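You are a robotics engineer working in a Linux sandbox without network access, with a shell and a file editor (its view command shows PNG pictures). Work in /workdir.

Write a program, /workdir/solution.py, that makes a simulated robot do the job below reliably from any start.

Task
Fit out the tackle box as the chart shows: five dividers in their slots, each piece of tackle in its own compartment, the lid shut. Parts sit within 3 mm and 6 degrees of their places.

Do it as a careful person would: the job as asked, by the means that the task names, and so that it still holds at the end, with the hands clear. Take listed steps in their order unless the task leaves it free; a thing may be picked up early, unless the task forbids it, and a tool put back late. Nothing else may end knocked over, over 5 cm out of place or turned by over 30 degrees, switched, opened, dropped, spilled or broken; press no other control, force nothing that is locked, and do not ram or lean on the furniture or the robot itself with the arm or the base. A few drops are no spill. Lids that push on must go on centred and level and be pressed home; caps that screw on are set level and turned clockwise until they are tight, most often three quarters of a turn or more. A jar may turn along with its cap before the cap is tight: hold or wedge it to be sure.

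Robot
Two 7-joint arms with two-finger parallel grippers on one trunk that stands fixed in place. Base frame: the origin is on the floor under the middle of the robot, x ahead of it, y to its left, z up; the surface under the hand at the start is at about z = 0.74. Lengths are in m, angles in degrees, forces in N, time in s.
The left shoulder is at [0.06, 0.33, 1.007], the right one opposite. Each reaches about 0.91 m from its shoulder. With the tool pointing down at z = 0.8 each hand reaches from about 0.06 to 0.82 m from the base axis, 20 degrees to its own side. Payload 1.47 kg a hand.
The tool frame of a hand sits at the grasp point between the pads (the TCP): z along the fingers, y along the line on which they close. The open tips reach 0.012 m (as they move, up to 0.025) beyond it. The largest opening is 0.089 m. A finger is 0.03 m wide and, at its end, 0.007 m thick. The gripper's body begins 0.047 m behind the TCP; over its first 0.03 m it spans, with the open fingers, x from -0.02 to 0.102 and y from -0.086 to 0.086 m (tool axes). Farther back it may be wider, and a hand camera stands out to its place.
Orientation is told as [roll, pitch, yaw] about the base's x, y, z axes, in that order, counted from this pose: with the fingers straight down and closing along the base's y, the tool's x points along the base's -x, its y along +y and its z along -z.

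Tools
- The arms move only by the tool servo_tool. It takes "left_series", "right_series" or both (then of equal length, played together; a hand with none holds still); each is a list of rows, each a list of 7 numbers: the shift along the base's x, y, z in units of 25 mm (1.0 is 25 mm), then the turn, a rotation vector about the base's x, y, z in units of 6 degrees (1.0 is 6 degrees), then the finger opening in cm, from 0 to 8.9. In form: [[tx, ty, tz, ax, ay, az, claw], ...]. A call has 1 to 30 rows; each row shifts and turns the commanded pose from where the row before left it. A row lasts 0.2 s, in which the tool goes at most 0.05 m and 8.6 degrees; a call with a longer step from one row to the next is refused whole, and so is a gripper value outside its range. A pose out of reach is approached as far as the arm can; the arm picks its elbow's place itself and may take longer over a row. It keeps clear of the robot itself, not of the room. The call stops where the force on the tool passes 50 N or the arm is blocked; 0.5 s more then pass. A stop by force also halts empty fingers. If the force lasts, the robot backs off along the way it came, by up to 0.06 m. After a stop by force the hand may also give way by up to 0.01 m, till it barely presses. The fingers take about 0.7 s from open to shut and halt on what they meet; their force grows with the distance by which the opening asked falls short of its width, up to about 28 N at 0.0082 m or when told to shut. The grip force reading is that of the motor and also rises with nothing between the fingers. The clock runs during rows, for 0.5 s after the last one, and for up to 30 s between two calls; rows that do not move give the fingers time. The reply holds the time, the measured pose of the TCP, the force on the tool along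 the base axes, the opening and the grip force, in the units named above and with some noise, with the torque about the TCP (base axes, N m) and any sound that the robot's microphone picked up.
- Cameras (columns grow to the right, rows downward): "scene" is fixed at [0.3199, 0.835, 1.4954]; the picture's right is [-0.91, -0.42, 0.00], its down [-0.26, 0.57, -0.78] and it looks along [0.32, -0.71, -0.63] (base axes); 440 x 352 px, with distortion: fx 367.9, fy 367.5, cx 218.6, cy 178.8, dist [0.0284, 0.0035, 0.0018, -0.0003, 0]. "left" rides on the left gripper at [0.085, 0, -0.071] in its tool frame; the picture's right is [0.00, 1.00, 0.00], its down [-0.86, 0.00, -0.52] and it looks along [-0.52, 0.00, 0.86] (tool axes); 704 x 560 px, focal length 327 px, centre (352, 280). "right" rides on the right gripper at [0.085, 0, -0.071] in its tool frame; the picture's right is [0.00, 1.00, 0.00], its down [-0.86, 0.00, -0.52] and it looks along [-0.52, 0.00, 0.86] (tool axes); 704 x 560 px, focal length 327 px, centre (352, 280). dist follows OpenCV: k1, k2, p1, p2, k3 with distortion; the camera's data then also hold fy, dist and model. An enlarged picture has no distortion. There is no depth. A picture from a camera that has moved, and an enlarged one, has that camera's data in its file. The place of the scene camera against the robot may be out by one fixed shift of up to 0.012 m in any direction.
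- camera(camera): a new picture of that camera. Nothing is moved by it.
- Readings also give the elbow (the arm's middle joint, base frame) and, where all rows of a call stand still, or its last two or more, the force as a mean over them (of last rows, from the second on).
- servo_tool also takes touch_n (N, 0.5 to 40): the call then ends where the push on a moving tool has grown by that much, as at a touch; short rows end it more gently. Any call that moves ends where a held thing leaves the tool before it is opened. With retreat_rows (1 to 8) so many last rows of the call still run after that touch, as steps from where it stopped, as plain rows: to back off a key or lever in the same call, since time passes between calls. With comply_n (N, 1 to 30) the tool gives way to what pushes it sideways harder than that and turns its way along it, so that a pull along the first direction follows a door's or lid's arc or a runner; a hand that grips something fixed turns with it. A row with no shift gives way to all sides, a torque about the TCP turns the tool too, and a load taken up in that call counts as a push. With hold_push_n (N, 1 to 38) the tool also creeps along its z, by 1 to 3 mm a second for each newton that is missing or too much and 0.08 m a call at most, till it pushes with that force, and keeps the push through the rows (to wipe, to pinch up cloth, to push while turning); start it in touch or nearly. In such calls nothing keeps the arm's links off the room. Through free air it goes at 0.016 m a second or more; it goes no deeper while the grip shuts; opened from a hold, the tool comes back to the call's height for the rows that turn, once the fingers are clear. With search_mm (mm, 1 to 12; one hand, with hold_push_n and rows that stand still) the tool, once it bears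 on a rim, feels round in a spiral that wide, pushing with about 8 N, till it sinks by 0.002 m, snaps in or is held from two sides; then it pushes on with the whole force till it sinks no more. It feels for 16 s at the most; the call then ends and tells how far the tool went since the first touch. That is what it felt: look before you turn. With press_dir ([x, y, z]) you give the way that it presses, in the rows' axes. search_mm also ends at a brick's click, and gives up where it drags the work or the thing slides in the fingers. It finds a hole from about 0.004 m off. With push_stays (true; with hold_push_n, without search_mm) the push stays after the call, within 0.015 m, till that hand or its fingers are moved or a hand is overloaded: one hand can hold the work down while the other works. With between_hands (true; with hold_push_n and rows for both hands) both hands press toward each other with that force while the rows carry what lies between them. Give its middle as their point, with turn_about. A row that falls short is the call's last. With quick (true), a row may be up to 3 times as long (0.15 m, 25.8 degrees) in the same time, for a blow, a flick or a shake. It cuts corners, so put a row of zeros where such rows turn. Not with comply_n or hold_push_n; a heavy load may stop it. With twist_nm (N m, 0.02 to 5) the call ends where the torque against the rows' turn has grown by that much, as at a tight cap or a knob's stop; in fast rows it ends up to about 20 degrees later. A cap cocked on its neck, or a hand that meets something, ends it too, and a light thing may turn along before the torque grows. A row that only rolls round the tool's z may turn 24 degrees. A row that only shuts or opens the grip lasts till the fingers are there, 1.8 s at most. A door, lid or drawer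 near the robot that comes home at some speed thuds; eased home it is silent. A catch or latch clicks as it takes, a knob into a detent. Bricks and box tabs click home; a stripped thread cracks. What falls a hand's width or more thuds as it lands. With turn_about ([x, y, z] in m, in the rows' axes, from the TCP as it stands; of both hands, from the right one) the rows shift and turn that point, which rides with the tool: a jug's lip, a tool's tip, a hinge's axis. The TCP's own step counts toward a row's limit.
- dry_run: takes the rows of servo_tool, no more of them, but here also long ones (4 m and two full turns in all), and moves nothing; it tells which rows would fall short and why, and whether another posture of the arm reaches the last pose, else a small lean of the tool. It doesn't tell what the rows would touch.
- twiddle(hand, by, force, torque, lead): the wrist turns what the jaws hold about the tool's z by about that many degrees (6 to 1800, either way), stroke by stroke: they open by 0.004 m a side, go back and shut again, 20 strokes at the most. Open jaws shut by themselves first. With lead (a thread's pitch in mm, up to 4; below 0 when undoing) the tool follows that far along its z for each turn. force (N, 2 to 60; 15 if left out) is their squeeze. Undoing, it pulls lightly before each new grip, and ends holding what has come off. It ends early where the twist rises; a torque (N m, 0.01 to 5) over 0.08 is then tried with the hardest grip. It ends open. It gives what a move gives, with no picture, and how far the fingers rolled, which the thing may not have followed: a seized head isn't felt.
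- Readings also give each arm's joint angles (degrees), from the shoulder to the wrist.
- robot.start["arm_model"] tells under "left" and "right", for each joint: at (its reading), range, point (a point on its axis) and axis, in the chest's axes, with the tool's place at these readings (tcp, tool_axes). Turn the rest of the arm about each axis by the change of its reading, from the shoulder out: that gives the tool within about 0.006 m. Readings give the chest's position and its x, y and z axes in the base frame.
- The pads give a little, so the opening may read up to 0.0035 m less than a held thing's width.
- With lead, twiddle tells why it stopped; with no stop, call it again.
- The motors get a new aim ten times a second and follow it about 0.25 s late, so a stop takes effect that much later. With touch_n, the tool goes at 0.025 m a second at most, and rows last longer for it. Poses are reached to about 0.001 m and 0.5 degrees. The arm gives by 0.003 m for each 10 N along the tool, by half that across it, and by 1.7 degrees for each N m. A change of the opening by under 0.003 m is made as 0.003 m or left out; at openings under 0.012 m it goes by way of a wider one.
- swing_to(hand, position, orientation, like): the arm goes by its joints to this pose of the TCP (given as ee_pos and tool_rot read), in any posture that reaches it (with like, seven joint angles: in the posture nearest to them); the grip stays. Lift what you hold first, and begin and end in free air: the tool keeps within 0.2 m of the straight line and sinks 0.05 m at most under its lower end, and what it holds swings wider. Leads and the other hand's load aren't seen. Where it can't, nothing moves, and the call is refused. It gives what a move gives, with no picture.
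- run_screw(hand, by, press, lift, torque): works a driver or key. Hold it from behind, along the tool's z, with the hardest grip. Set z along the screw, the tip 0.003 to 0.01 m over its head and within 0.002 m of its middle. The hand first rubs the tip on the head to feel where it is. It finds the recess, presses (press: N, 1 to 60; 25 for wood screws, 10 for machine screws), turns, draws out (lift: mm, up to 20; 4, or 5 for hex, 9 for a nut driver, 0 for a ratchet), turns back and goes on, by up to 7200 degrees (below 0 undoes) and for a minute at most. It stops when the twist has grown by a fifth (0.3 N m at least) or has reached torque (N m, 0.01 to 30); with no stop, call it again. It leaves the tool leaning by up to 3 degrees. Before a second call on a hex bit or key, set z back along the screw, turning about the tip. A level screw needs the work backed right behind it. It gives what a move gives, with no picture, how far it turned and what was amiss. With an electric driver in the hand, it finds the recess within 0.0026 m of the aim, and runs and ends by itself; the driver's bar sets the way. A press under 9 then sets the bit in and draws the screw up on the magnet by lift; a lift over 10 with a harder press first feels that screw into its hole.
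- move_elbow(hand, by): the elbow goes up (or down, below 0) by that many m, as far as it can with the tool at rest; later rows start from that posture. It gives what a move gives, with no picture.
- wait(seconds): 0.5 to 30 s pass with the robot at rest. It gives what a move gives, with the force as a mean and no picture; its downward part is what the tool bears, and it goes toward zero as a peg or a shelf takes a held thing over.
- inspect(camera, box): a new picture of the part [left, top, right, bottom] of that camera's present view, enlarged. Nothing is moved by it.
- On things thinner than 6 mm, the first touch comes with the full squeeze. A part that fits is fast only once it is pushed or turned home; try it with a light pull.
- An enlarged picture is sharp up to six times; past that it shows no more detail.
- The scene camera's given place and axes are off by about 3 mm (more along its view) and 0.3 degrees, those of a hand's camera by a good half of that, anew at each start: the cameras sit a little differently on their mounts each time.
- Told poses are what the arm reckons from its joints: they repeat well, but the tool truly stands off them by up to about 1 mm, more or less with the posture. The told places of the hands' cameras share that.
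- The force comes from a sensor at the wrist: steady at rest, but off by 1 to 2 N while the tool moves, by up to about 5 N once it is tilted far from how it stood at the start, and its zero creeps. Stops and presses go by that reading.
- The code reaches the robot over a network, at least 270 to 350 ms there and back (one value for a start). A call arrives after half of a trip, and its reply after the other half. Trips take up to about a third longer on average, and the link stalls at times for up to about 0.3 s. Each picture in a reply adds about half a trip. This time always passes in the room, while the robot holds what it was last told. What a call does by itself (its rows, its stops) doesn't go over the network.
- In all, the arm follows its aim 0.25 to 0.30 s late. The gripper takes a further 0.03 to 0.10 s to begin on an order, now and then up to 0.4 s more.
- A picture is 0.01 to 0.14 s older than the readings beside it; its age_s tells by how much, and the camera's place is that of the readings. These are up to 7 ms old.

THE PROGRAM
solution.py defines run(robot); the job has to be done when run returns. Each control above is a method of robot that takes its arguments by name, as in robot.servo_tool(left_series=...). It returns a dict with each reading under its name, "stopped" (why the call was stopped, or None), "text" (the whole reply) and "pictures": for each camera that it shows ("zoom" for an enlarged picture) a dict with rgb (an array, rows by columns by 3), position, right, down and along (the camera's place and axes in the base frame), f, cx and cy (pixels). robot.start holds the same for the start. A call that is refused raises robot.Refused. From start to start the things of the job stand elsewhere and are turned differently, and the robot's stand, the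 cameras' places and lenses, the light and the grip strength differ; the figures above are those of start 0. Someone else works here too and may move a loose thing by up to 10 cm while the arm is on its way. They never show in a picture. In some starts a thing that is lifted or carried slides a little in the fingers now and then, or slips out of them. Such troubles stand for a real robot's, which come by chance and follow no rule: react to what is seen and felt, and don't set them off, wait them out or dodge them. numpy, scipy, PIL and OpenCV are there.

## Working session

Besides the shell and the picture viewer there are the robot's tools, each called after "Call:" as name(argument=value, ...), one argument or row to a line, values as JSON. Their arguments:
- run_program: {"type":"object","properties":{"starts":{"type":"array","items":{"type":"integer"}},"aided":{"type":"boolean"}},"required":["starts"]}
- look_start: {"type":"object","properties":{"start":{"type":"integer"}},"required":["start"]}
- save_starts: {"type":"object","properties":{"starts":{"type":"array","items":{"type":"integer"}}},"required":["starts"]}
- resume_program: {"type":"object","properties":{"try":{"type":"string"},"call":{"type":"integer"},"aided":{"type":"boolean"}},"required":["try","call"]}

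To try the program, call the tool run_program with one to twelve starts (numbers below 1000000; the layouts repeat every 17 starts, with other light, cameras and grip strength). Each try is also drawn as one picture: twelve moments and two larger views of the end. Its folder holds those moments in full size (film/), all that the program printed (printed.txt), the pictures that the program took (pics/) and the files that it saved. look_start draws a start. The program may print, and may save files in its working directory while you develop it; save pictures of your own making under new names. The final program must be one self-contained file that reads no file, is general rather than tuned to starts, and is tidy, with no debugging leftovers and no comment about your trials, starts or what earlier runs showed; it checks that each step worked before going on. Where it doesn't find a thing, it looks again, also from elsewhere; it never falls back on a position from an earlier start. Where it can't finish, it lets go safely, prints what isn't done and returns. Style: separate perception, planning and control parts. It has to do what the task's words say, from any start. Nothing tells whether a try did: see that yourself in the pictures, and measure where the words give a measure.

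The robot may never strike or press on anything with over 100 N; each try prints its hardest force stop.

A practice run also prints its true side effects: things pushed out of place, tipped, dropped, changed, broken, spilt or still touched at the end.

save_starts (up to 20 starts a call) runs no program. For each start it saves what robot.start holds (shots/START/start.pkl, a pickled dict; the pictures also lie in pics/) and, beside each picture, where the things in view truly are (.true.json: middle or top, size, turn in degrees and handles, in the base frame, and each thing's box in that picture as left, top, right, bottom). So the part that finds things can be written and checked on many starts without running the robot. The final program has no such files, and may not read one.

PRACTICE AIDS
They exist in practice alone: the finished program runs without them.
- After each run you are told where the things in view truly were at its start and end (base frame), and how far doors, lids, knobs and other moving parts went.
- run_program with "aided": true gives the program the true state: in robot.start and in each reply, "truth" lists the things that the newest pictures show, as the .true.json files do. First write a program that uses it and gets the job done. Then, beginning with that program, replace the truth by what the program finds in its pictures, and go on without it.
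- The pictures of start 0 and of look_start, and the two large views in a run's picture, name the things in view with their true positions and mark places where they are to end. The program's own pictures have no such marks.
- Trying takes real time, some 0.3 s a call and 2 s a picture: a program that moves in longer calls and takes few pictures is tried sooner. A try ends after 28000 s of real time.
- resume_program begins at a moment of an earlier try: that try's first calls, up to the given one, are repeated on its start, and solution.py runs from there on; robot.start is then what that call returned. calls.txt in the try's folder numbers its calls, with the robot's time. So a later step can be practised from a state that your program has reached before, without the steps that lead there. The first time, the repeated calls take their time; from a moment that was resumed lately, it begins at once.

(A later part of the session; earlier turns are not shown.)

```bash
cd /workdir && cat src/l_moves.py src/m_control.py
```

```text
def is_alike(tool, other):
    shift, angle = tool.apart(other)
    return shift < 0.012 and angle < 12


def hover_pose(tool, load, height):
    """The tool pose raised until both its fingers and its load are that high over the rim."""
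    lowest = min(load.points(tool)[:, 2].min(), finger_points(tool, load.width)[:, 2].min())
    return tool.raised(max(RIM_Z + height - lowest, 0.002))


def straight_entry(release, load):
    """Tool poses that lower a piece of tackle. Once the fingers are inside, they give up the margin at their side."""
    length = np.linalg.norm(release.shift)
    back = release.shift * min(length, 0.0012) / max(length, 1e-6)
    return [hover_pose(release.tool, load, 0.004), release.tool.raised(0.004), release.tool.shifted(-back)]


def tilted_entry(seated, load, box):
    """Tool poses that lead a divider into its slot.

    It fits its lane too closely to go straight in. One corner dips in first, well clear of the front wall, and is
    brought up against that wall; then the divider is turned upright and goes down.
    """
    divider, back, hinge = seated @ load.pose, box.R[:, 0], box.R[:, 1]
    corner = divider.p - DIVIDER.half[0] * back - DIVIDER.half[2] * UP

    def pose(inward, height, tilt):
        return seated.turned_about(corner, -tilt * hinge).shifted(inward * back + (box.p[2] + height - corner[2]) * UP)

    stages = [pose(0.0018, 0.005, 8), pose(0.0018, -0.003, 8), pose(-0.0009, -0.0035, 8), pose(-0.0012, -0.004, 0),
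              pose(-0.0005, -0.009, 0)]
    return [stage for stage in stages for _ in range(2)] + [seated.shifted(-0.0005 * back)]


def slide_between(start, end, count=5):
    """Poses that lead from one pose to another by a straight shift and a steady turn."""
    angle = turn_vector(end.R @ start.R.T)
    return [start.turned(angle * part).shifted((end.p - start.p) * part) for part in np.linspace(0, 1, count)]


def open_places(reach, thing, scene):
    """Costs and poses near by to which a thing can be drawn; those in which it can be gripped are the cheap ones."""
    kind, pose, box = thing.kind, thing.pose, scene.box
    near, is_long = nearby(scene.obstacles(thing), pose.p, 0.3), kind.form == "long"
    ways = pose.yaw + np.array([90, -90, 45, -45, 135, -135, 0, 180] if is_long else range(0, 360, 45))
    best = 0.04 if is_long and not scene.is_over_box(pose.p) else 0.0  # After a short draw, a lure just rolls back.
    goals = [(150 * abs(length - best) + number // 2 * is_long, pose.shifted(length * spin(way)[:, 0]))
             for (number, way), length in product(enumerate(ways), (0.012, 0.025, 0.04))]
    if scene.is_over_box(pose.p):
        aligned = pose.turned(UP * wrap(box.yaw + 90 - pose.yaw, 180)) if is_long else pose
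        inward = -wrap(box.local(pose.p)[0], LANE_PITCH)
        goals += [(150 * abs(along), aligned.shifted(box.R @ [inward, along, 0]))
                  for along in (0, -0.005, 0.005, -0.012, 0.012)]
    else:
        goals = [goal for goal in goals if scene.room(np.array([2 * goal[1].p - pose.p]))[0] > 0.01]
    heights = pose.apply(kind.rough_skin)[:, 2]
    upper = kind.rough_skin[heights > heights.min() + 0.002]
    margin = min(clearance(pose.apply(upper), near), 0) - 0.001
    good = 0
    for cost, goal in sorted(goals, key=lambda goal: goal[0]):
        if good < 3 and (goal.apart(pose)[0] > 0.003 or goal.apart(pose)[1] > 5) and all(
                is_clear(step.apply(upper), near, margin) for step in slide_between(pose, goal)):
            ease = next(plan_grasps(reach, Sighting(kind, goal), near), None)
            good += ease is not None
            yield cost + ease[0] / 2 if ease else 30 - cost, goal


def plan_drags(reach, thing, goals, obstacles):
    """The ways, best first, to draw a thing to one of the goals with the shut fingers pressed on its top.

    Each is the goal and the tool's poses on the way.
    """
    points, near = thing.pose.apply(thing.kind.points), nearby(obstacles, thing.pose.p, 0.3)
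    top = points[:, 2].max()
    crest, presses = Pose(np.array([*points[points[:, 2] > top - 0.001, :2].mean(0), top])), []
    yaws = np.arange(0, 360, 45) + (thing.pose.yaw if thing.kind.form == "long" else 0)
    for yaw, pitch, roll in product(yaws, (0, -15, 15, -30, 30), (0, -15, 15)):
        tool = tool_pose(crest.p, yaw, pitch, roll)
        tips = finger_points(tool, 0.0)
        tool = tool.shifted(crest.p - tips[tips[:, 2] < tips[:, 2].min() + 0.0005].mean(0))
        cost = reach.strain(tool.raised(0.02)) + 2 * lean_cost(tool.R[2, 2]) + 2 * abs(np.sin(np.radians(yaw - yaws[0])))
        presses += [(cost + 300 * abs(aside), tool.shifted(aside * tool.R[:, 0]))
                    for aside in ((0,) if pitch else (0, -0.005, 0.005, -0.01, 0.01))]

    def work_out(tool, goal):
        way = [step @ thing.pose.inverse() @ tool for step in slide_between(thing.pose, goal)]
        if all(is_clear(finger_points(pose, 0.0), near, 0.0005) and is_clear(body_points(pose, 0.0), near, 0.006)
               for pose in [*way, tool.raised(0.012), tool.raised(0.03)]):
            return 0.0, (goal, way)
        return None

    options = [(press[0] + cost, press[1], goal) for press, (cost, goal) in product(presses, goals)]
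    return (result for _, result in in_order(options, work_out))


def plan_box_draw(reach, box):
    """Tool poses for shut fingers that hook behind the box's front wall and draw it near; none if it is near enough."""
    excess = np.linalg.norm((box.p - reach.shoulder)[:2]) - BOX_REACH
    if excess < 0:
        return []
    hook = tool_pose(box.apply([lane_x(0), 0, tip_reach(0.0) - 0.009]), box.yaw - 90 * reach.sign)
    return [hook, hook.shifted(-(0.016 + min(excess + 0.025, 0.07)) * box.R[:, 0])]


def fork_pose(box, angle, lean, side_lean, yaw, gap, offset):
    """The tool pose with the lid's tab between the fingers, offset from their middle toward the far finger.

    The fingers close across the hinge. They lean forward, toward the box, and sideways about their closing line. The
    more squarely they point at the lid, the farther they have to reach past the tab to get behind it.
    """
    axes = box.R @ turn([0, -lean, 0]) @ turn([side_lean, 0, 0]) @ spin(yaw) @ FINGERS_DOWN
    far, forward = box.R @ turn([0, -lean, 0]) @ [1, 0, 0], box.R @ turn([0, -lean, 0]) @ -UP
    tips = np.array([[side * 0.015, 0, tip_reach(gap)] for side in (-1, 1)]) @ axes.T
    leading = tips[np.argmax(tips @ forward)] * min(abs(side_lean) / 20, 0.6) + tips.mean(0) * max(
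        1 - abs(side_lean) / 20, 0.4)
    depth = np.interp(angle, (15, 60), (0.009, 0.013)) + np.interp(angle + lean, (130, 145, 155), (0, 0.005, 0.012))
    depth -= ((tips - leading) @ forward).max()
    tab = lid_frame(box, angle).apply([-TAB_END, 0, 0.0015])
    return Pose(tab + depth * forward - offset * far - leading, axes)


def plan_lid_ways(reach, box, angle):
    """Costs and lists of (tool pose, opening) that lead the lid from an angle to shut.

    The far finger draws the lid past the upright; from there on it rests on the near finger.
    """
    angles = [angle, *np.arange(angle, 12, -2.5), *np.arange(12, -2.5, -1.5)]
    for first, last, side, yaw in product((10, 20, 30), (55, 42), (0, 15, 30), (-90, 90)):
        way = []
        for number, now in enumerate(angles):
            lean = np.interp(now, (10, 80, 110), (last, max(first - 10, 15), first))
            gap = np.interp(now, (88, 118), (0.018, 0.085 if first > 15 else 0.06))
            offset = np.interp(now, (66, 76), (-1, 1)) * (gap / 2 - 0.003) - (0.01 if number == 0 else 0)
            way.append((fork_pose(box, now, lean, -side * reach.sign, yaw, gap, offset), gap))
        if hand_clearance(*way[0], lid_blocks(box, angle)) > 0.003:
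            strain = max(reach.strain(pose) for pose, _ in way[::5])
            if strain < np.inf:
                yield strain + (first / 10) ** 2 + side / 6 + (55 - last) / 6, way

# ======================================================================================================================
# Control
# ======================================================================================================================

ROW_SHIFT, ROW_TURN, MAX_ROWS = 0.025, 6.0, 30
HOME_JOINTS = [-20.0, -30.0, 0.0, 139.0, 0.0, 71.0, -160.0]


class Setback(Exception):
    """A step that didn't work out; the job goes on from what is seen next."""


class Lost(Setback):
    """A thing that was looked for everywhere."""


class Rig:
    """The robot with its latest readings and its two hands."""

    def __init__(self, robot):
        self.robot = robot
        self.readings = dict(robot.start)
        self.hands = self.left, self.right = Hand(self, "left"), Hand(self, "right")

    def call(self, control, **arguments):
        try:
            reply = getattr(self.robot, control)(**arguments)
        except self.robot.Refused as refusal:
            raise Setback(f"{control} was refused: {refusal}") from refusal
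        if control != "dry_run":
            self.readings.update(reply)
        return reply


class Hand:
    """One arm with its gripper and camera."""

    def __init__(self, rig, side):
        self.rig, self.side = rig, side
        self.sign = 1 if side == "left" else -1
        self.reach = Reach.of(rig.readings, side)
        self.first_picture = rig.readings["pictures"].get(side) or self.picture()
        self.white = np.ones(3, np.float32)
        self.mount_error = Pose()
        self.asked_gap = WIDE_OPEN
        self.load = None

    def reading(self, name):
        return self.rig.readings[f"{self.side}_{name}"]

    @property
    def other(self):
        return self.rig.right if self is self.rig.left else self.rig.left

    @property
    def pose(self):
        angles = Rotation.from_euler("xyz", self.reading("tool_rot"), degrees=True)
        return Pose(np.array(self.reading("ee_pos"), float), angles.as_matrix() @ FINGERS_DOWN)

    @property
    def gap(self):
        return float(self.reading("finger_gap"))

    @property
    def blocks(self):
        return hand_blocks(self.pose, self.gap)

    @property
    def wound_yaw(self):
        """The tool's yaw, counted on through full turns as the last joint counts it."""
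        expected = heading(self.pose.p - self.reading("elbow")) + self.sign * (180 + self.reading("joint angles")[6])
        return expected + wrap(lean_and_yaw(self.pose.R)[1] - expected)

    def picture(self):
        return self.rig.call("camera", camera=self.side)["pictures"][self.side]

    def look(self, at=None, zoom=1.0):
        """A new view; with a zoom, of the part of the picture round a point."""
        if at is None:
            picture = self.picture()
        else:
            size = np.array(self.first_picture["rgb"].shape[1::-1])
            local = (self.pose @ CAMERA).local(at)
            middle = local[:2] / local[2] * self.first_picture["f"] + size / 2
            corner = np.clip(middle - size / zoom / 2, 0, size - size / zoom)
            box = [int(value) for value in (*corner, *(corner + size / zoom))]
            picture = self.rig.call("inspect", camera=self.side, box=box)["pictures"]["zoom"]
        return View(picture, self.side, self.mount_error, self.white, self.blocks + self.other.blocks)

    def rows(self, poses, gaps):
        return [[*map(float, (end.p - start.p) / ROW_SHIFT), *map(float, turn_vector(end.R @ start.R.T) / ROW_TURN),
                 100 * float(min(gap, WIDE_OPEN))] for start, end, gap in zip([self.pose, *poses], poses, gaps)]

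    def play(self, poses, gaps, **options):
        """Goes through the poses, one a row; gives why it was stopped, or None."""
        for first in range(0, len(poses), MAX_ROWS):
            rows = self.rows(poses[first:first + MAX_ROWS], gaps[first:first + MAX_ROWS])
            self.asked_gap = rows[-1][-1] / 100
            reply = self.rig.call("servo_tool", **{f"{self.side}_series": rows}, **options)
            if reply["stopped"] or self.pose.apart(poses[first + len(rows) - 1])[0] > 0.008:
                return reply["stopped"] or "the arm fell short"
        return None

    def move(self, *goals, gap=None, step=0.04, **options):
        poses = self.reach.sweep(self.pose, self.wound_yaw, goals, step, min(7.5, step * 400))
        return self.play(poses, [self.asked_gap if gap is None else gap] * len(poses), **options)

    def grip(self, gap):
        self.play([self.pose], [gap])

    def can_reach(self, *goals):
        poses = self.reach.sweep(self.pose, self.wound_yaw, goals, 0.3, 60.0)
        reply = self.rig.call("dry_run", **{f"{self.side}_series": self.rows(poses, [self.asked_gap] * len(poses))})
        return "fall short" not in reply["text"]

    def holds(self, width):
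        """Whether the shut fingers have stopped on a thing of about that width."""
        return max(0.6 * width - 0.002, 0.0012) < self.gap < width + 0.006

    def check_load(self):
        if self.load is not None and not self.holds(self.load.width):
            raise Setback(f"the {self.load.kind.name} slipped out")


class Mover:
    """Takes the hands from place to place round what stands on the table."""

    def __init__(self, rig, scene):
        self.rig, self.scene = rig, scene

    def route(self, hand, goal, gap):
        obstacles = self.scene.obstacles() + [block.grown(0.015) for block in hand.other.blocks]
        return plan_route(hand.reach, hand.pose, hand.wound_yaw, goal, max(gap, hand.gap), obstacles, hand.load)

    def travel(self, hand, goal, gap=None):
        """Takes a hand to a goal; if it doesn't get there, again with its partner parked, then from a new posture."""
        gap = hand.asked_gap if gap is None else gap
        self.make_room(hand, goal)
        for number in range(3):
            route = self.route(hand, goal, gap)
            stopped = hand.move(*route, gap=gap) if route else "it has no free way"
            hand.check_load()
            shift, angle = hand.pose.apart(goal)
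            if shift < 0.004 and angle < 3:
                return
            if number == 0 and hand.other.load is None:
                self.park(hand.other)
            elif number == 1 and route:
                self.park(hand, afresh=True)
        raise Setback(f"the {hand.side} hand didn't arrive: {stopped}")

    def travel_to_any(self, hand, goals, gap):
        """Goes to the first of the goals that the arm can reach, and gives its number."""
        for afresh, (number, goal) in product((False, True), enumerate(goals)):
            if afresh and number == 0:
                self.park(hand, afresh)
            self.make_room(hand, goal)
            route = self.route(hand, goal, gap)
            if route and hand.can_reach(*route):
                self.travel(hand, goal, gap)
                return number
        raise Setback(f"the {hand.side} hand can't get where it should")

    @staticmethod
    def is_in_the_way(other, hand, goal):
        """Whether the other hand, at a pose, would hinder a hand at its goal."""
        return (hand.sign * (other.p[1] - goal.p[1]) > -0.08
                or hand_clearance(goal, WIDE_OPEN, hand_blocks(other, WIDE_OPEN), 0.06) < 0.05)

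    def make_room(self, hand, goal):
        if hand.other.load is None and self.is_in_the_way(hand.other.pose, hand, goal):
            self.park(hand.other)

    @staticmethod
    def home(hand):
        return tool_pose([0.36, 0.46 * hand.sign, 1.0], 40 * hand.sign)

    def is_parked(self, hand):
        return hand.pose.apart(self.home(hand))[0] < 0.02

    def park(self, hand, afresh=False):
        """Takes a hand to its side of the robot; afresh, or if its joints don't let it get there, in a new posture."""
        home = self.home(hand)
        if not self.is_parked(hand):
            hand.move(*(self.route(hand, home, hand.asked_gap) or [hand.pose.raised(0.1), home]))
        if not self.is_parked(hand):
            hand.move(hand.pose.at_height(max(hand.pose.p[2], home.p[2])))
        if (afresh or not self.is_parked(hand)) and hand.pose.p[2] > home.p[2] - 0.1:
            self.rig.call("swing_to", hand=hand.side, position=home.p.tolist(), like=HOME_JOINTS,
                          orientation=[0.0, 0.0, float(lean_and_yaw(home.R)[1])])

    def unwind(self, hand):
        """Brings the elbow back over the arm's line, from which it drifts until the shoulder's joint is at its end."""
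        if abs(hand.reading("joint angles")[2]) > 55:
            self.park(hand, afresh=True)

    def is_posted(self, hand, bearings):
        return any(hand.pose.apart(post)[0] < 0.04 for post in watch_posts(self.scene.box, hand.sign, bearings))

    def post(self, hand, bearings):
        """Brings a hand to where its camera watches the box."""
        if not self.is_posted(hand, bearings):
            self.travel_to_any(hand, watch_posts(self.scene.box, hand.sign, bearings), WIDE_OPEN)

    def stand_by(self, hand, goal, bearings):
        """Has the other hand watch the box, or park if it would hinder this hand's way to a goal there."""
        posts = watch_posts(self.scene.box, hand.other.sign, bearings)
        if posts and not self.is_in_the_way(posts[0], hand, goal):
            self.post(hand.other, bearings)
        else:
            self.park(hand.other)
```

```bash
cd /workdir && cat src/n_scout.py src/p_handle.py
```

```text
class Scout:
    """Moves the cameras about and keeps the scene up to date with what they show."""

    def __init__(self, mover):
        self.mover, self.rig, self.scene = mover, mover.rig, mover.scene
        self.offset = Pose()

    def views_from(self, hand, poses):
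        """A view from each of the poses that the hand gets to."""
        for pose in poses:
            try:
                self.mover.travel(hand, hand.reach.within(pose), WIDE_OPEN)
            except Setback:
                continue
            yield hand.look()

    def close_views(self, hand, where, apart_from=None):
        """Views from near by of the point that where() gives, each from another side than the one before."""
        scene, taken = self.scene, []
        while True:
            point, obstacles = where(), scene.obstacles(apart_from)
            options = [(view[0] + abs(wrap(yaw - hand.wound_yaw)) / 60 + 3 * (yaw in taken), yaw, view[1])
                       for yaw in range(0, 360, 45) if not taken or abs(wrap(yaw - taken[-1])) > 80
                       for view in [close_view(hand.reach, point, yaw, obstacles)] if view]
            options.sort(key=lambda option: option[0])
            taken.append(options[self.mover.travel_to_any(hand, [option[2] for option in options], WIDE_OPEN)][1])
            yield self.check_box(hand)[0] if scene.is_over_box(point, 0.06) else hand.look()

    def hands_for(self, point):
        """The hands, the one that is better placed for a point first."""
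        return sorted(self.rig.hands, key=lambda hand: np.linalg.norm(point - hand.reach.shoulder)
                      + 0.4 * min(np.linalg.norm(point - hand.pose.p), 0.4))

    # ---- Box and chart

    def balance_colours(self):
        for hand in self.rig.hands:
            self.mover.park(hand)
            hand.white = white_point(hand.picture())

    def find_box(self):
        for hand in self.rig.hands:
            self.mover.park(hand.other)
            places = ((0.45, 0.06), (0.35, 0.0), (0.55, 0.1), (0.45, 0.3))
            for view in self.views_from(hand, (tool_pose([x, y * hand.sign, 1.05]) for x, y in places)):
                box = find_box(view)
                if box is not None:
                    self.scene.move_box(box)
                    return
        raise Setback("the box wasn't found")

    def calibrate(self, hand):
        """Learns how the hand's camera sits on its mount, from views of the box at several turns of the wrist."""
        self.mover.park(hand.other)
        for height in (0.17, 0.2, 0.15):
            over = self.scene.box.apply([-0.04, 0.04 * hand.sign, height])
            poses = [tool_pose(over, yaw * hand.sign, pitch) for yaw, pitch in ((0, 0), (60, 10), (130, 0))]
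            views = list(self.views_from(hand, poses))
            boxes = [follow_box(view, self.scene.box) for view in views]
            if len(views) == len(poses) and all(box is not None and box.apart(boxes[0])[0] < 0.015 for box in boxes):
                error, box = calibrate_mount(views, boxes)
                if rims_agree(views, box):
                    hand.mount_error = error
                    self.scene.move_box(box)
                    return
            self.scene.move_box(next((box for box in boxes[::-1] if box is not None), self.scene.box))
        raise Setback(f"the {hand.side} camera couldn't be set against the box")

    def chart_views(self, hand):
        """Views toward the back of the table; one that shows a drawing is followed by one aimed right at it."""
        x, y = self.scene.box.p[:2]
        poses = (tool_pose([max(x - back, 0.38), y + aside * hand.sign, 1.02], yaw * hand.sign, pitch)
                 for back, aside, yaw, pitch in ((0.1, 0.29, 5, -49), (0.15, 0.36, -8, -42), (0.05, 0.24, 18, -54),
                                                 (0.1, 0.29, 40, -45), (0.15, 0.1, -10, -45)))
        for view in self.views_from(hand, poses):
            yield view
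            aims = [view.camera.p + view.rays(corners.mean(0)) for corners in drawing_corners(view)]
            yield from self.views_from(hand, (camera_pose(view.camera.p, aim, 16.0) for aim in aims[:1]))

    def read_chart(self):
        charts = (read_chart(view) for hand in self.rig.hands for view in self.chart_views(hand))
        self.scene.chart = next(filter(None, charts), None)
        if self.scene.chart is None:
            raise Setback("the chart couldn't be read")

    def check_box(self, hand):
        """Takes the box's pose from a view of this hand, as it stands; gives the view and that pose, if it shows."""
        view = hand.look()
        box = follow_box(view, self.scene.box)
        if box is not None:
            self.scene.move_box(box)
        return view, box

    def watch(self, hand, point=None, zoom=1.0):
        """Views of the box, or of a point over it, from a hand and from its partner, in terms of the first one's arm.

        The arms reckon their places slightly differently; the box, which both cameras see, ties them together.
        """
        far_view, far_box = self.check_box(hand.other)
        view, box = self.check_box(hand)
        if box is None and far_box is None:
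            raise Setback("the box is out of sight")
        if box is not None and far_box is not None and box.apart(far_box)[0] < 0.008:
            offset = box @ far_box.inverse()
            self.offset = offset if hand is self.rig.left else offset.inverse()
        offset = self.offset if hand is self.rig.left else self.offset.inverse()
        if box is None:
            self.scene.move_box(offset @ far_box)
        if point is not None:
            far_view = hand.other.look(point, zoom)
        far_view.camera = offset @ far_view.camera
        return [far_view, view]

    def views_of_box(self, place):
        """Two close views of a place, given in the box's frame, taken while the box stood still."""
        scene = self.scene
        for hand in self.hands_for(scene.box.apply(place)):
            views, box = [], scene.box
            try:
                for view in islice(self.close_views(hand, lambda: scene.box.apply(place)), 4):
                    views, box = [*(views if scene.box.apart(box)[0] < 0.005 else []), view], scene.box
                    if len(views) == 2:
                        return views
            except Setback:
                continue
        raise Setback("the box couldn't be looked into")

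    def check_slot(self, slot, views=None):
        """Notes whether a divider sits in a slot, from the views if they show it, else from close ones."""
        scene = self.scene
        scene.seated.discard(slot)
        if (views and is_seated(views, divider_seat(scene.box, *slot), scene.screens())
                or is_seated(self.views_of_box([lane_x(slot[0]), slot_y(slot[1]), 0.0]),
                             divider_seat(scene.box, *slot), scene.screens())):
            scene.seated.add(slot)
            scene.things = [thing for thing in scene.things if not scene.is_seated(thing)]

    def review_box(self):
        """Goes over all that should be in the box, and looks closer at whatever isn't plainly there."""
        scene = self.scene
        views, box = self.views_of_box([0, 0, 0.02]), scene.box
        doubted = [thing for thing in scene.things if scene.is_over_box(thing.pose.p)
                   and not sight_in_place(views, thing, scene.screens(thing))]
        for slot in scene.chart.slots:
            self.check_slot(slot, views if scene.box.apart(box)[0] < 0.004 else None)
        for thing in doubted:
            if thing in scene.things:
                self.inspect(thing)

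    def look_at_lid(self):
        for hand in self.rig.hands:
            self.mover.post(hand, (60, 72, 50, 85, 90, 75))
        views = [self.check_box(hand)[0] for hand in self.rig.hands]
        angle = lid_angle(views, self.scene.box)
        if angle is None:
            raise Setback("the lid's tab isn't in sight")
        self.scene.lid = angle

    # ---- Loose things

    def survey(self, hand, kinds, wide=False):
        """Looks over the hand's side of the table for things of these kinds, and for the boards."""
        scene, turn_out = self.scene, 25 * hand.sign
        places = [(0.36, 0.14, 0), (0.36, 0.40, 0), (0.6, 0.40, 0), (0.58, 0.2, 0), (0.62, 0.28, -15)]
        if wide:
            places = [(0.3, 0.02, 0), (0.5, 0.0, 0), (0.6, 0.12, -20), (0.45, 0.28, 0), (0.66, 0.42, -15),
                      (0.45, 0.55, 0), (0.28, 0.3, 10)]
            turn_out = 60 * hand.sign
        views = list(self.views_from(hand, (tool_pose([x, y * hand.sign, 1.0], turn_out * (1 - abs(pitch) / 20), pitch)
                                            for x, y, pitch in places)))
        if not views:
            raise Setback(f"the {hand.side} hand couldn't look over the table")
        scene.board = find_board(views, BOARD, scene.board, scene.screens())
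        scene.move_rack(find_board(views, RACK, scene.rack, scene.screens()))
        scene.bare[hand.side] = bare_table(views)
        for kind in kinds:
            self.note_things(views, kind)

    def note_things(self, views, kind):
        """Brings the loose things of a kind up to date with the views."""
        scene = self.scene
        found = [replace(thing, views=()) for thing in search_thing(views, kind, scene.screens())]
        if kind is DIVIDER and scene.rack:
            racked = [sight_racked(views, scene.rack, place, scene.screens()) for place in rack_places(scene.rack)]
            found = [replace(thing, views=thing.views[-1:]) for thing in racked] + found
        found = [thing for thing in found if thing.match > 0.55 and not scene.is_seated(thing)
                 and not any(is_part_of(thing, other) for other in scene.things)]
        known = [thing for thing in scene.things_of(kind) if not is_gone(views, thing, scene.screens())]
        count = DIVIDER_COUNT - len(scene.seated) if kind is DIVIDER else 1
        scene.things = [thing for thing in scene.things if thing.kind is not kind] + distinct(found + known)[:count]

    def find(self, kind):
        """A close sighting of the next thing of a kind, looked for over ever more of the table and in the box."""
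        scene = self.scene
        hands = self.rig.hands if kind is DIVIDER else self.rig.hands[::-1]
        if scene.stale:
            self.survey(hands[0], [kind] if kind is DIVIDER else [one for one in TACKLE if not scene.is_packed(one)])
            scene.stale = False
        searches = [partial(self.survey, hand, [kind], wide) for wide in (False, True) for hand in hands]
        searches.insert(1, lambda: self.note_things(self.views_of_box([0, 0, 0.02]), kind))
        while searches or scene.things_of(kind):
            thing = min(scene.things_of(kind), key=lambda one: (one.match > 0, one.pose.apart(scene.box)[0]),
                        default=None)
            if thing is None:
                searches.pop(0)()
            elif thing.views or self.inspect(thing):
                return thing
        raise Lost(f"the {kind.name} wasn't found")

    def inspect(self, thing):
        """Sights a thing closely from two sides, and tells whether it did; else forgets the thing."""
        for hand in self.hands_for(thing.pose.p):
            try:
                if self.sight_closely(hand, thing):
                    return True
                break
            except Setback:
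                continue
        self.scene.things.remove(thing)
        return False

    def sight_closely(self, hand, thing):
        scene, views, box = self.scene, [], self.scene.box
        for view in islice(self.close_views(hand, lambda: thing.pose.p, thing), 4):
            views, box = [*(views[-1:] if scene.box.apart(box)[0] < 0.005 else []), view], scene.box
            seen = sight_again(views, thing, scene.screens(thing))
            if seen is None and len(views) > 1:
                views = views[-1:]
                seen = sight_again(views, thing, scene.screens(thing))
            if seen is None:
                continue
            shift = seen.pose.apart(thing.pose)[0]
            scene.stale |= thing.match > 0 and shift > 0.025
            if len(views) > 1 and shift < 0.04:
                thing.adopt(self.come_to_rest(views, seen, scene.screens(thing)))
                return True
            thing.pose = seen.pose
        return False

    def follow_boards(self, views):
        scene = self.scene
        scene.board = follow_board(views, BOARD, scene.board, scene.screens())
        scene.move_rack(follow_board(views, RACK, scene.rack, scene.screens()))

    def come_to_rest(self, views, seen, screens):
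        """A sighting, refined by what the thing stands in or lies on."""
        scene = self.scene
        self.follow_boards(views)
        for place in rack_places(scene.rack) if seen.kind is DIVIDER and scene.rack else ():
            if place.apart(seen.pose)[0] < 0.018:
                racked = sight_racked(views, scene.rack, place, scene.screens())
                if racked.match > seen.match - 0.12:
                    return racked
        if seen.kind is SPOOL:  # Its outline is much the same at any tilt.
            lying = max((fit_lying(views, SPOOL, rest, screens) for rest in scene.spool_rests(seen.pose.p)),
                        key=lambda one: one.match - np.arccos(min(abs(one.pose.R[:, 2] @ seen.pose.R[:, 2]), 1)) / 5)
            if lying.match > seen.match - 0.06:
                return lying
        return settle(views, seen, scene.levels(seen), screens)

    def confirm(self, hand, thing):
        """Refines a sighting by a view from where the hand stands; tells whether the thing is still just there."""
        scene, expected = self.scene, thing.pose
        view = self.check_box(hand)[0] if scene.is_over_box(expected.p) else hand.look()
        if scene.is_racked(thing):
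            self.follow_boards([view])
            shows = sight_racked([view], scene.rack, thing.pose, scene.screens()).match > 0.45
        else:
            shows = sight_in_place([view], thing, scene.screens(thing))
            if shows:
                unmoved = shows.pose.apart(expected)[0] < 0.0035
                views = [earlier for earlier in thing.views[-2:] if unmoved and earlier.side == hand.side]
                thing.adopt(fit_lying([*views, view], thing.kind, thing.pose, scene.screens(thing)))
        if not shows:
            thing.views = ()
        return bool(shows) and thing.pose.apart(expected)[0] < 0.012

    def in_hand(self, hand):
        """Measures the box, and how the load sits between the fingers; tells whether the load showed clearly."""
        load, tool = hand.load, hand.pose
        views = self.watch(hand, (tool @ load.pose).p, 3.0 if load.kind is DIVIDER else 2.0)
        seen = sight_held(views, load.kind, tool @ load.pose, tool.R, self.scene.screens())
        held = tool.inverse() @ seen.pose
        hand.load = Load(load.kind, held, hand.gap) if load.kind is DIVIDER else load.slid(held, hand.gap)
        return seen.match > 0.5


class Handler:
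    """Picks things up, puts them down and works the lid."""

    def __init__(self, scout):
        self.scout, self.mover, self.rig, self.scene = scout, scout.mover, scout.rig, scout.scene
        self.failed = []

    def choose(self, thing, rests, bearings=()):
        """The best hand, grasp and release for bringing a thing to one of the rests, or None.

        Grasps like one that has failed are left out. With bearings, the other hand is sent to watch the box.
        """
        refused = {hand: [] for hand in self.rig.hands}

        def plans(hand):
            unseen = all(view.side != hand.side for view in thing.views)
            transfers = plan_transfers(hand.reach, thing, rests, self.scene.obstacles(thing))
            for cost, (grasp, release) in islice(transfers, 150):
                if len(refused[hand]) > 7:
                    return
                yield cost + 4 * unseen, hand, grasp, release

        for _, hand, grasp, release in heapq.merge(*map(plans, self.rig.hands), key=lambda plan: plan[0]):
            if any(is_alike(grasp.tool, tool) for tool in self.failed + refused[hand]):
                continue
            self.mover.unwind(hand)
            self.mover.stand_by(hand, grasp.tool, bearings)
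            if hand.can_reach(hand.reach.within(grasp.tool.raised(0.1)), grasp.tool, grasp.tool.raised(0.06),
                              release.tool.raised(0.05), release.tool):
                return hand, grasp, release
            refused[hand].append(grasp.tool)
        return None

    def pick(self, hand, thing, grasp):
        """Takes a thing and lifts it."""
        name, width = thing.kind.name, grasp.load.width
        self.mover.travel(hand, grasp.tool.shifted(-0.065 * grasp.way_in), max(grasp.opening, 0.05))
        planned = thing.pose
        if not self.scout.confirm(hand, thing):
            self.failed.append(grasp.tool)
            raise Setback(f"the {name} has moved")
        tool = thing.pose @ planned.inverse() @ grasp.tool
        hand.grip(grasp.opening)
        stopped = hand.move(tool.shifted(-0.03 * grasp.way_in), touch_n=12) or hand.move(tool, step=0.005, touch_n=6)
        blocked = stopped and hand.pose.apart(tool)[0] > 0.003
        if not blocked:
            hand.grip(0.0)
        if blocked or not hand.holds(width):
            hand.grip(grasp.opening)
            hand.move(tool.shifted(-0.06 * grasp.way_in), step=0.02)
            thing.views = ()
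            self.failed.append(grasp.tool)
            raise Setback(f"the fingers {'were blocked at' if blocked else 'missed'} the {name}")
        hand.load = grasp.load.slid(hand.pose.inverse() @ tool @ grasp.load.pose, hand.gap)
        self.scene.things.remove(thing)
        hand.move(hand.pose.shifted(-0.015 * grasp.way_in), hand.pose.shifted(-0.055 * grasp.way_in), step=0.012)
        hand.check_load()

    def best_release(self, hand, rests, like=None):
        """The best release of the load into one of the rests; with like, the tool is turned about as in that one."""
        load = hand.load
        rests = [rest for rest in rests if like is None or (rest.pose @ load.pose.inverse()).apart(like.tool)[1] < 45]
        for _, release in plan_releases(hand.reach, load, rests, self.scene.obstacles()):
            return release
        raise Setback(f"the {load.kind.name} can't be put down as it sits in the fingers")

    def bring_to_box(self, hand, release, bearings):
        """Carries the load to over the front lane, and has the other hand check that the box is still there."""
        hover, box = hover_pose(release.tool, hand.load, 0.024), self.scene.box
        depth = box.local(hover.p)[0] - lane_x(0)
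        if (depth > 0.03 and not self.scene.is_over_box(hand.pose.p)) or not self.mover.is_posted(hand.other, bearings):
            self.mover.travel(hand, hover.shifted(-depth * box.R[:, 0]))
            self.mover.post(hand.other, bearings)
            self.scout.check_box(hand.other)

    def line_up(self, hand, rests_in, release):
        """Holds the load over its place in the box until measuring both no longer changes the release."""
        release = self.best_release(hand, rests_in(self.scene.box), release)
        for _ in range(4):
            hover = hover_pose(release.tool, hand.load, 0.014)
            self.mover.travel(hand, hover)
            measured = self.scout.in_hand(hand)
            hand.check_load()
            release = self.best_release(hand, rests_in(self.scene.box), release)
            shift, angle = hover_pose(release.tool, hand.load, 0.014).apart(hover)
            if shift < 0.005 and angle < 4 and (measured or hand.load.kind is not DIVIDER):
                return release
        raise Setback(f"the {hand.load.kind.name} couldn't be lined up with its place")

    def put_in_box(self, hand, rests_in, release):
        """Lowers the load into its place in the box and lets go; where it catches, tries a little to either side."""
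        for aside in (0, 0, 0.001, -0.001):
            release, load = self.line_up(hand, rests_in, release), hand.load
            way = (tilted_entry(release.tool, load, self.scene.box) if load.kind is DIVIDER
                   else straight_entry(release, load))
            hand.move(*(pose.shifted(aside * self.scene.box.R[:, 0]) for pose in way), step=0.005, touch_n=6)
            hand.check_load()
            short = hand.pose.p[2] - release.tool.p[2]
            if short < 0.003 or (load.kind is not DIVIDER and release.drop + short < GENTLE_DROP):
                self.let_go(hand, load.opening, release.drop + short)
                return
            hand.move(hand.pose.at_height(hover_pose(release.tool, load, 0.014).p[2]), step=0.01)
        raise Setback(f"the {hand.load.kind.name} didn't go in")

    def put_on_table(self, hand, rests):
        release = self.best_release(hand, rests)
        self.mover.travel(hand, release.tool.raised(0.025))
        hand.move(release.tool.raised(-0.001 * (release.drop == 0)), step=0.005, touch_n=4)
        hand.check_load()
        self.let_go(hand, hand.load.width + 0.012, release.drop)

    def put_down_here(self, hand):
        """Lowers the load straight down until it touches, and lets go."""
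        tool = hand.pose
        hand.move(tool.raised(TABLE_Z - hand.load.points(tool)[:, 2].min()), step=0.005, touch_n=4)
        self.let_go(hand, hand.load.opening, 0.0)

    def let_go(self, hand, opening, drop):
        """Opens the fingers and lifts them clear; the load is expected to come to rest that much lower."""
        kind = hand.load.kind
        self.scene.things.append(Sighting(kind, (hand.pose @ hand.load.pose).raised(-drop)))
        hand.load = None
        if kind in SNUG and drop > 0.008:  # Once it has dropped, the fingers have room to come away from the walls.
            hand.grip(max(opening, 0.0248))
            hand.grip(0.0212)
        else:
            hand.grip(opening)
        hand.move(hand.pose.raised(0.01), hand.pose.raised(0.055), step=0.012)

    def drag(self, hand, thing, goals):
        """Presses the shut fingers on a thing and draws it to one of the goals; tells whether there was a way."""
        for goal, way in islice(plan_drags(hand.reach, thing, goals, self.scene.obstacles(thing)), 30):
            if any(is_alike(way[0], tool) for tool in self.failed):
                continue
            self.failed.append(way[0])
            self.mover.make_room(hand, way[0])
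            if hand.can_reach(hand.reach.within(way[0].raised(0.1)), way[0], way[-1]):
                break
        else:
            return False
        self.mover.travel(hand, way[0].raised(0.06), 0.05)
        thing.views = ()
        if not sight_in_place([hand.look()], thing, self.scene.screens(thing)):
            raise Setback(f"the {thing.kind.name} has moved")
        hand.grip(0.0)
        touched = hand.move(way[0].raised(0.03), touch_n=12) or hand.move(way[0].raised(-0.006), step=0.005, touch_n=4)
        height = hand.pose.p[2] - way[0].p[2]
        if touched and height < 0.007:
            hand.move(*(pose.raised(height) for pose in way[1:]), step=0.003, hold_push_n=4)
            thing.pose = goal
        thing.match = 0.0
        hand.move(hand.pose.raised(0.01), hand.pose.raised(0.055), step=0.012)
        return True

    def draw_box_near(self):
        """Draws the box toward the robot if it stands too far off."""
        box = self.scene.box
        hand = min(self.rig.hands, key=lambda hand: np.linalg.norm(box.p - hand.reach.shoulder))
        way = plan_box_draw(hand.reach, box)
        if not way:
            return
        self.mover.travel(hand, way[0].raised(0.08), WIDE_OPEN)
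        seen = self.scout.check_box(hand)[1]
        if seen is not None and seen.apart(box)[0] < 0.008:
            hand.grip(0.0)
            if not (hand.move(way[0].raised(0.02), touch_n=12) or hand.move(way[0], step=0.005, touch_n=4)):
                hand.move(way[1], step=0.005, touch_n=15)
                self.scene.move_box(box.shifted(hand.pose.p - way[0].p + 0.016 * box.R[:, 0]))
            hand.move(hand.pose.shifted(0.004 * box.R[:, 0]), hand.pose.raised(0.08), step=0.012)
            hand.grip(WIDE_OPEN)
            self.scout.check_box(hand)
        raise Setback("the box stood too far off")

    def shut_lid(self):
        """Takes the lid's tab between the open fingers, leads it over and eases it down."""
        scene = self.scene
        options = [(cost, hand, way) for hand in self.rig.hands
                   for cost, way in plan_lid_ways(hand.reach, scene.box, scene.lid)]
        for _, hand, way in sorted(options, key=lambda option: option[0])[:24]:
            entry = way[0][0] @ Pose(np.array([0, 0, -0.05]))
            if not any(is_alike(entry, tool) for tool in self.failed) and hand.can_reach(
                    hand.reach.within(entry.raised(0.03)), *(pose for pose, _ in way[::4]), way[-1][0]):
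                break
        else:
            self.failed.clear()
            raise Setback("the lid is out of reach")
        self.failed.append(entry)
        self.mover.travel(hand, entry, way[0][1])
        before = scene.box
        self.scout.watch(hand)
        if scene.box.apart(before)[0] > 0.008:
            raise Setback("the box has moved")
        poses, gaps = [scene.box @ before.inverse() @ pose for pose, _ in way], [gap for _, gap in way]
        stopped = hand.move(poses[0], step=0.006, touch_n=4) or hand.play(poses[1:], gaps[1:], touch_n=10)
        if stopped:
            hand.grip(hand.gap + 0.01)
        hand.move(hand.pose @ Pose(np.array([0, 0, -0.05])), step=0.01)
```

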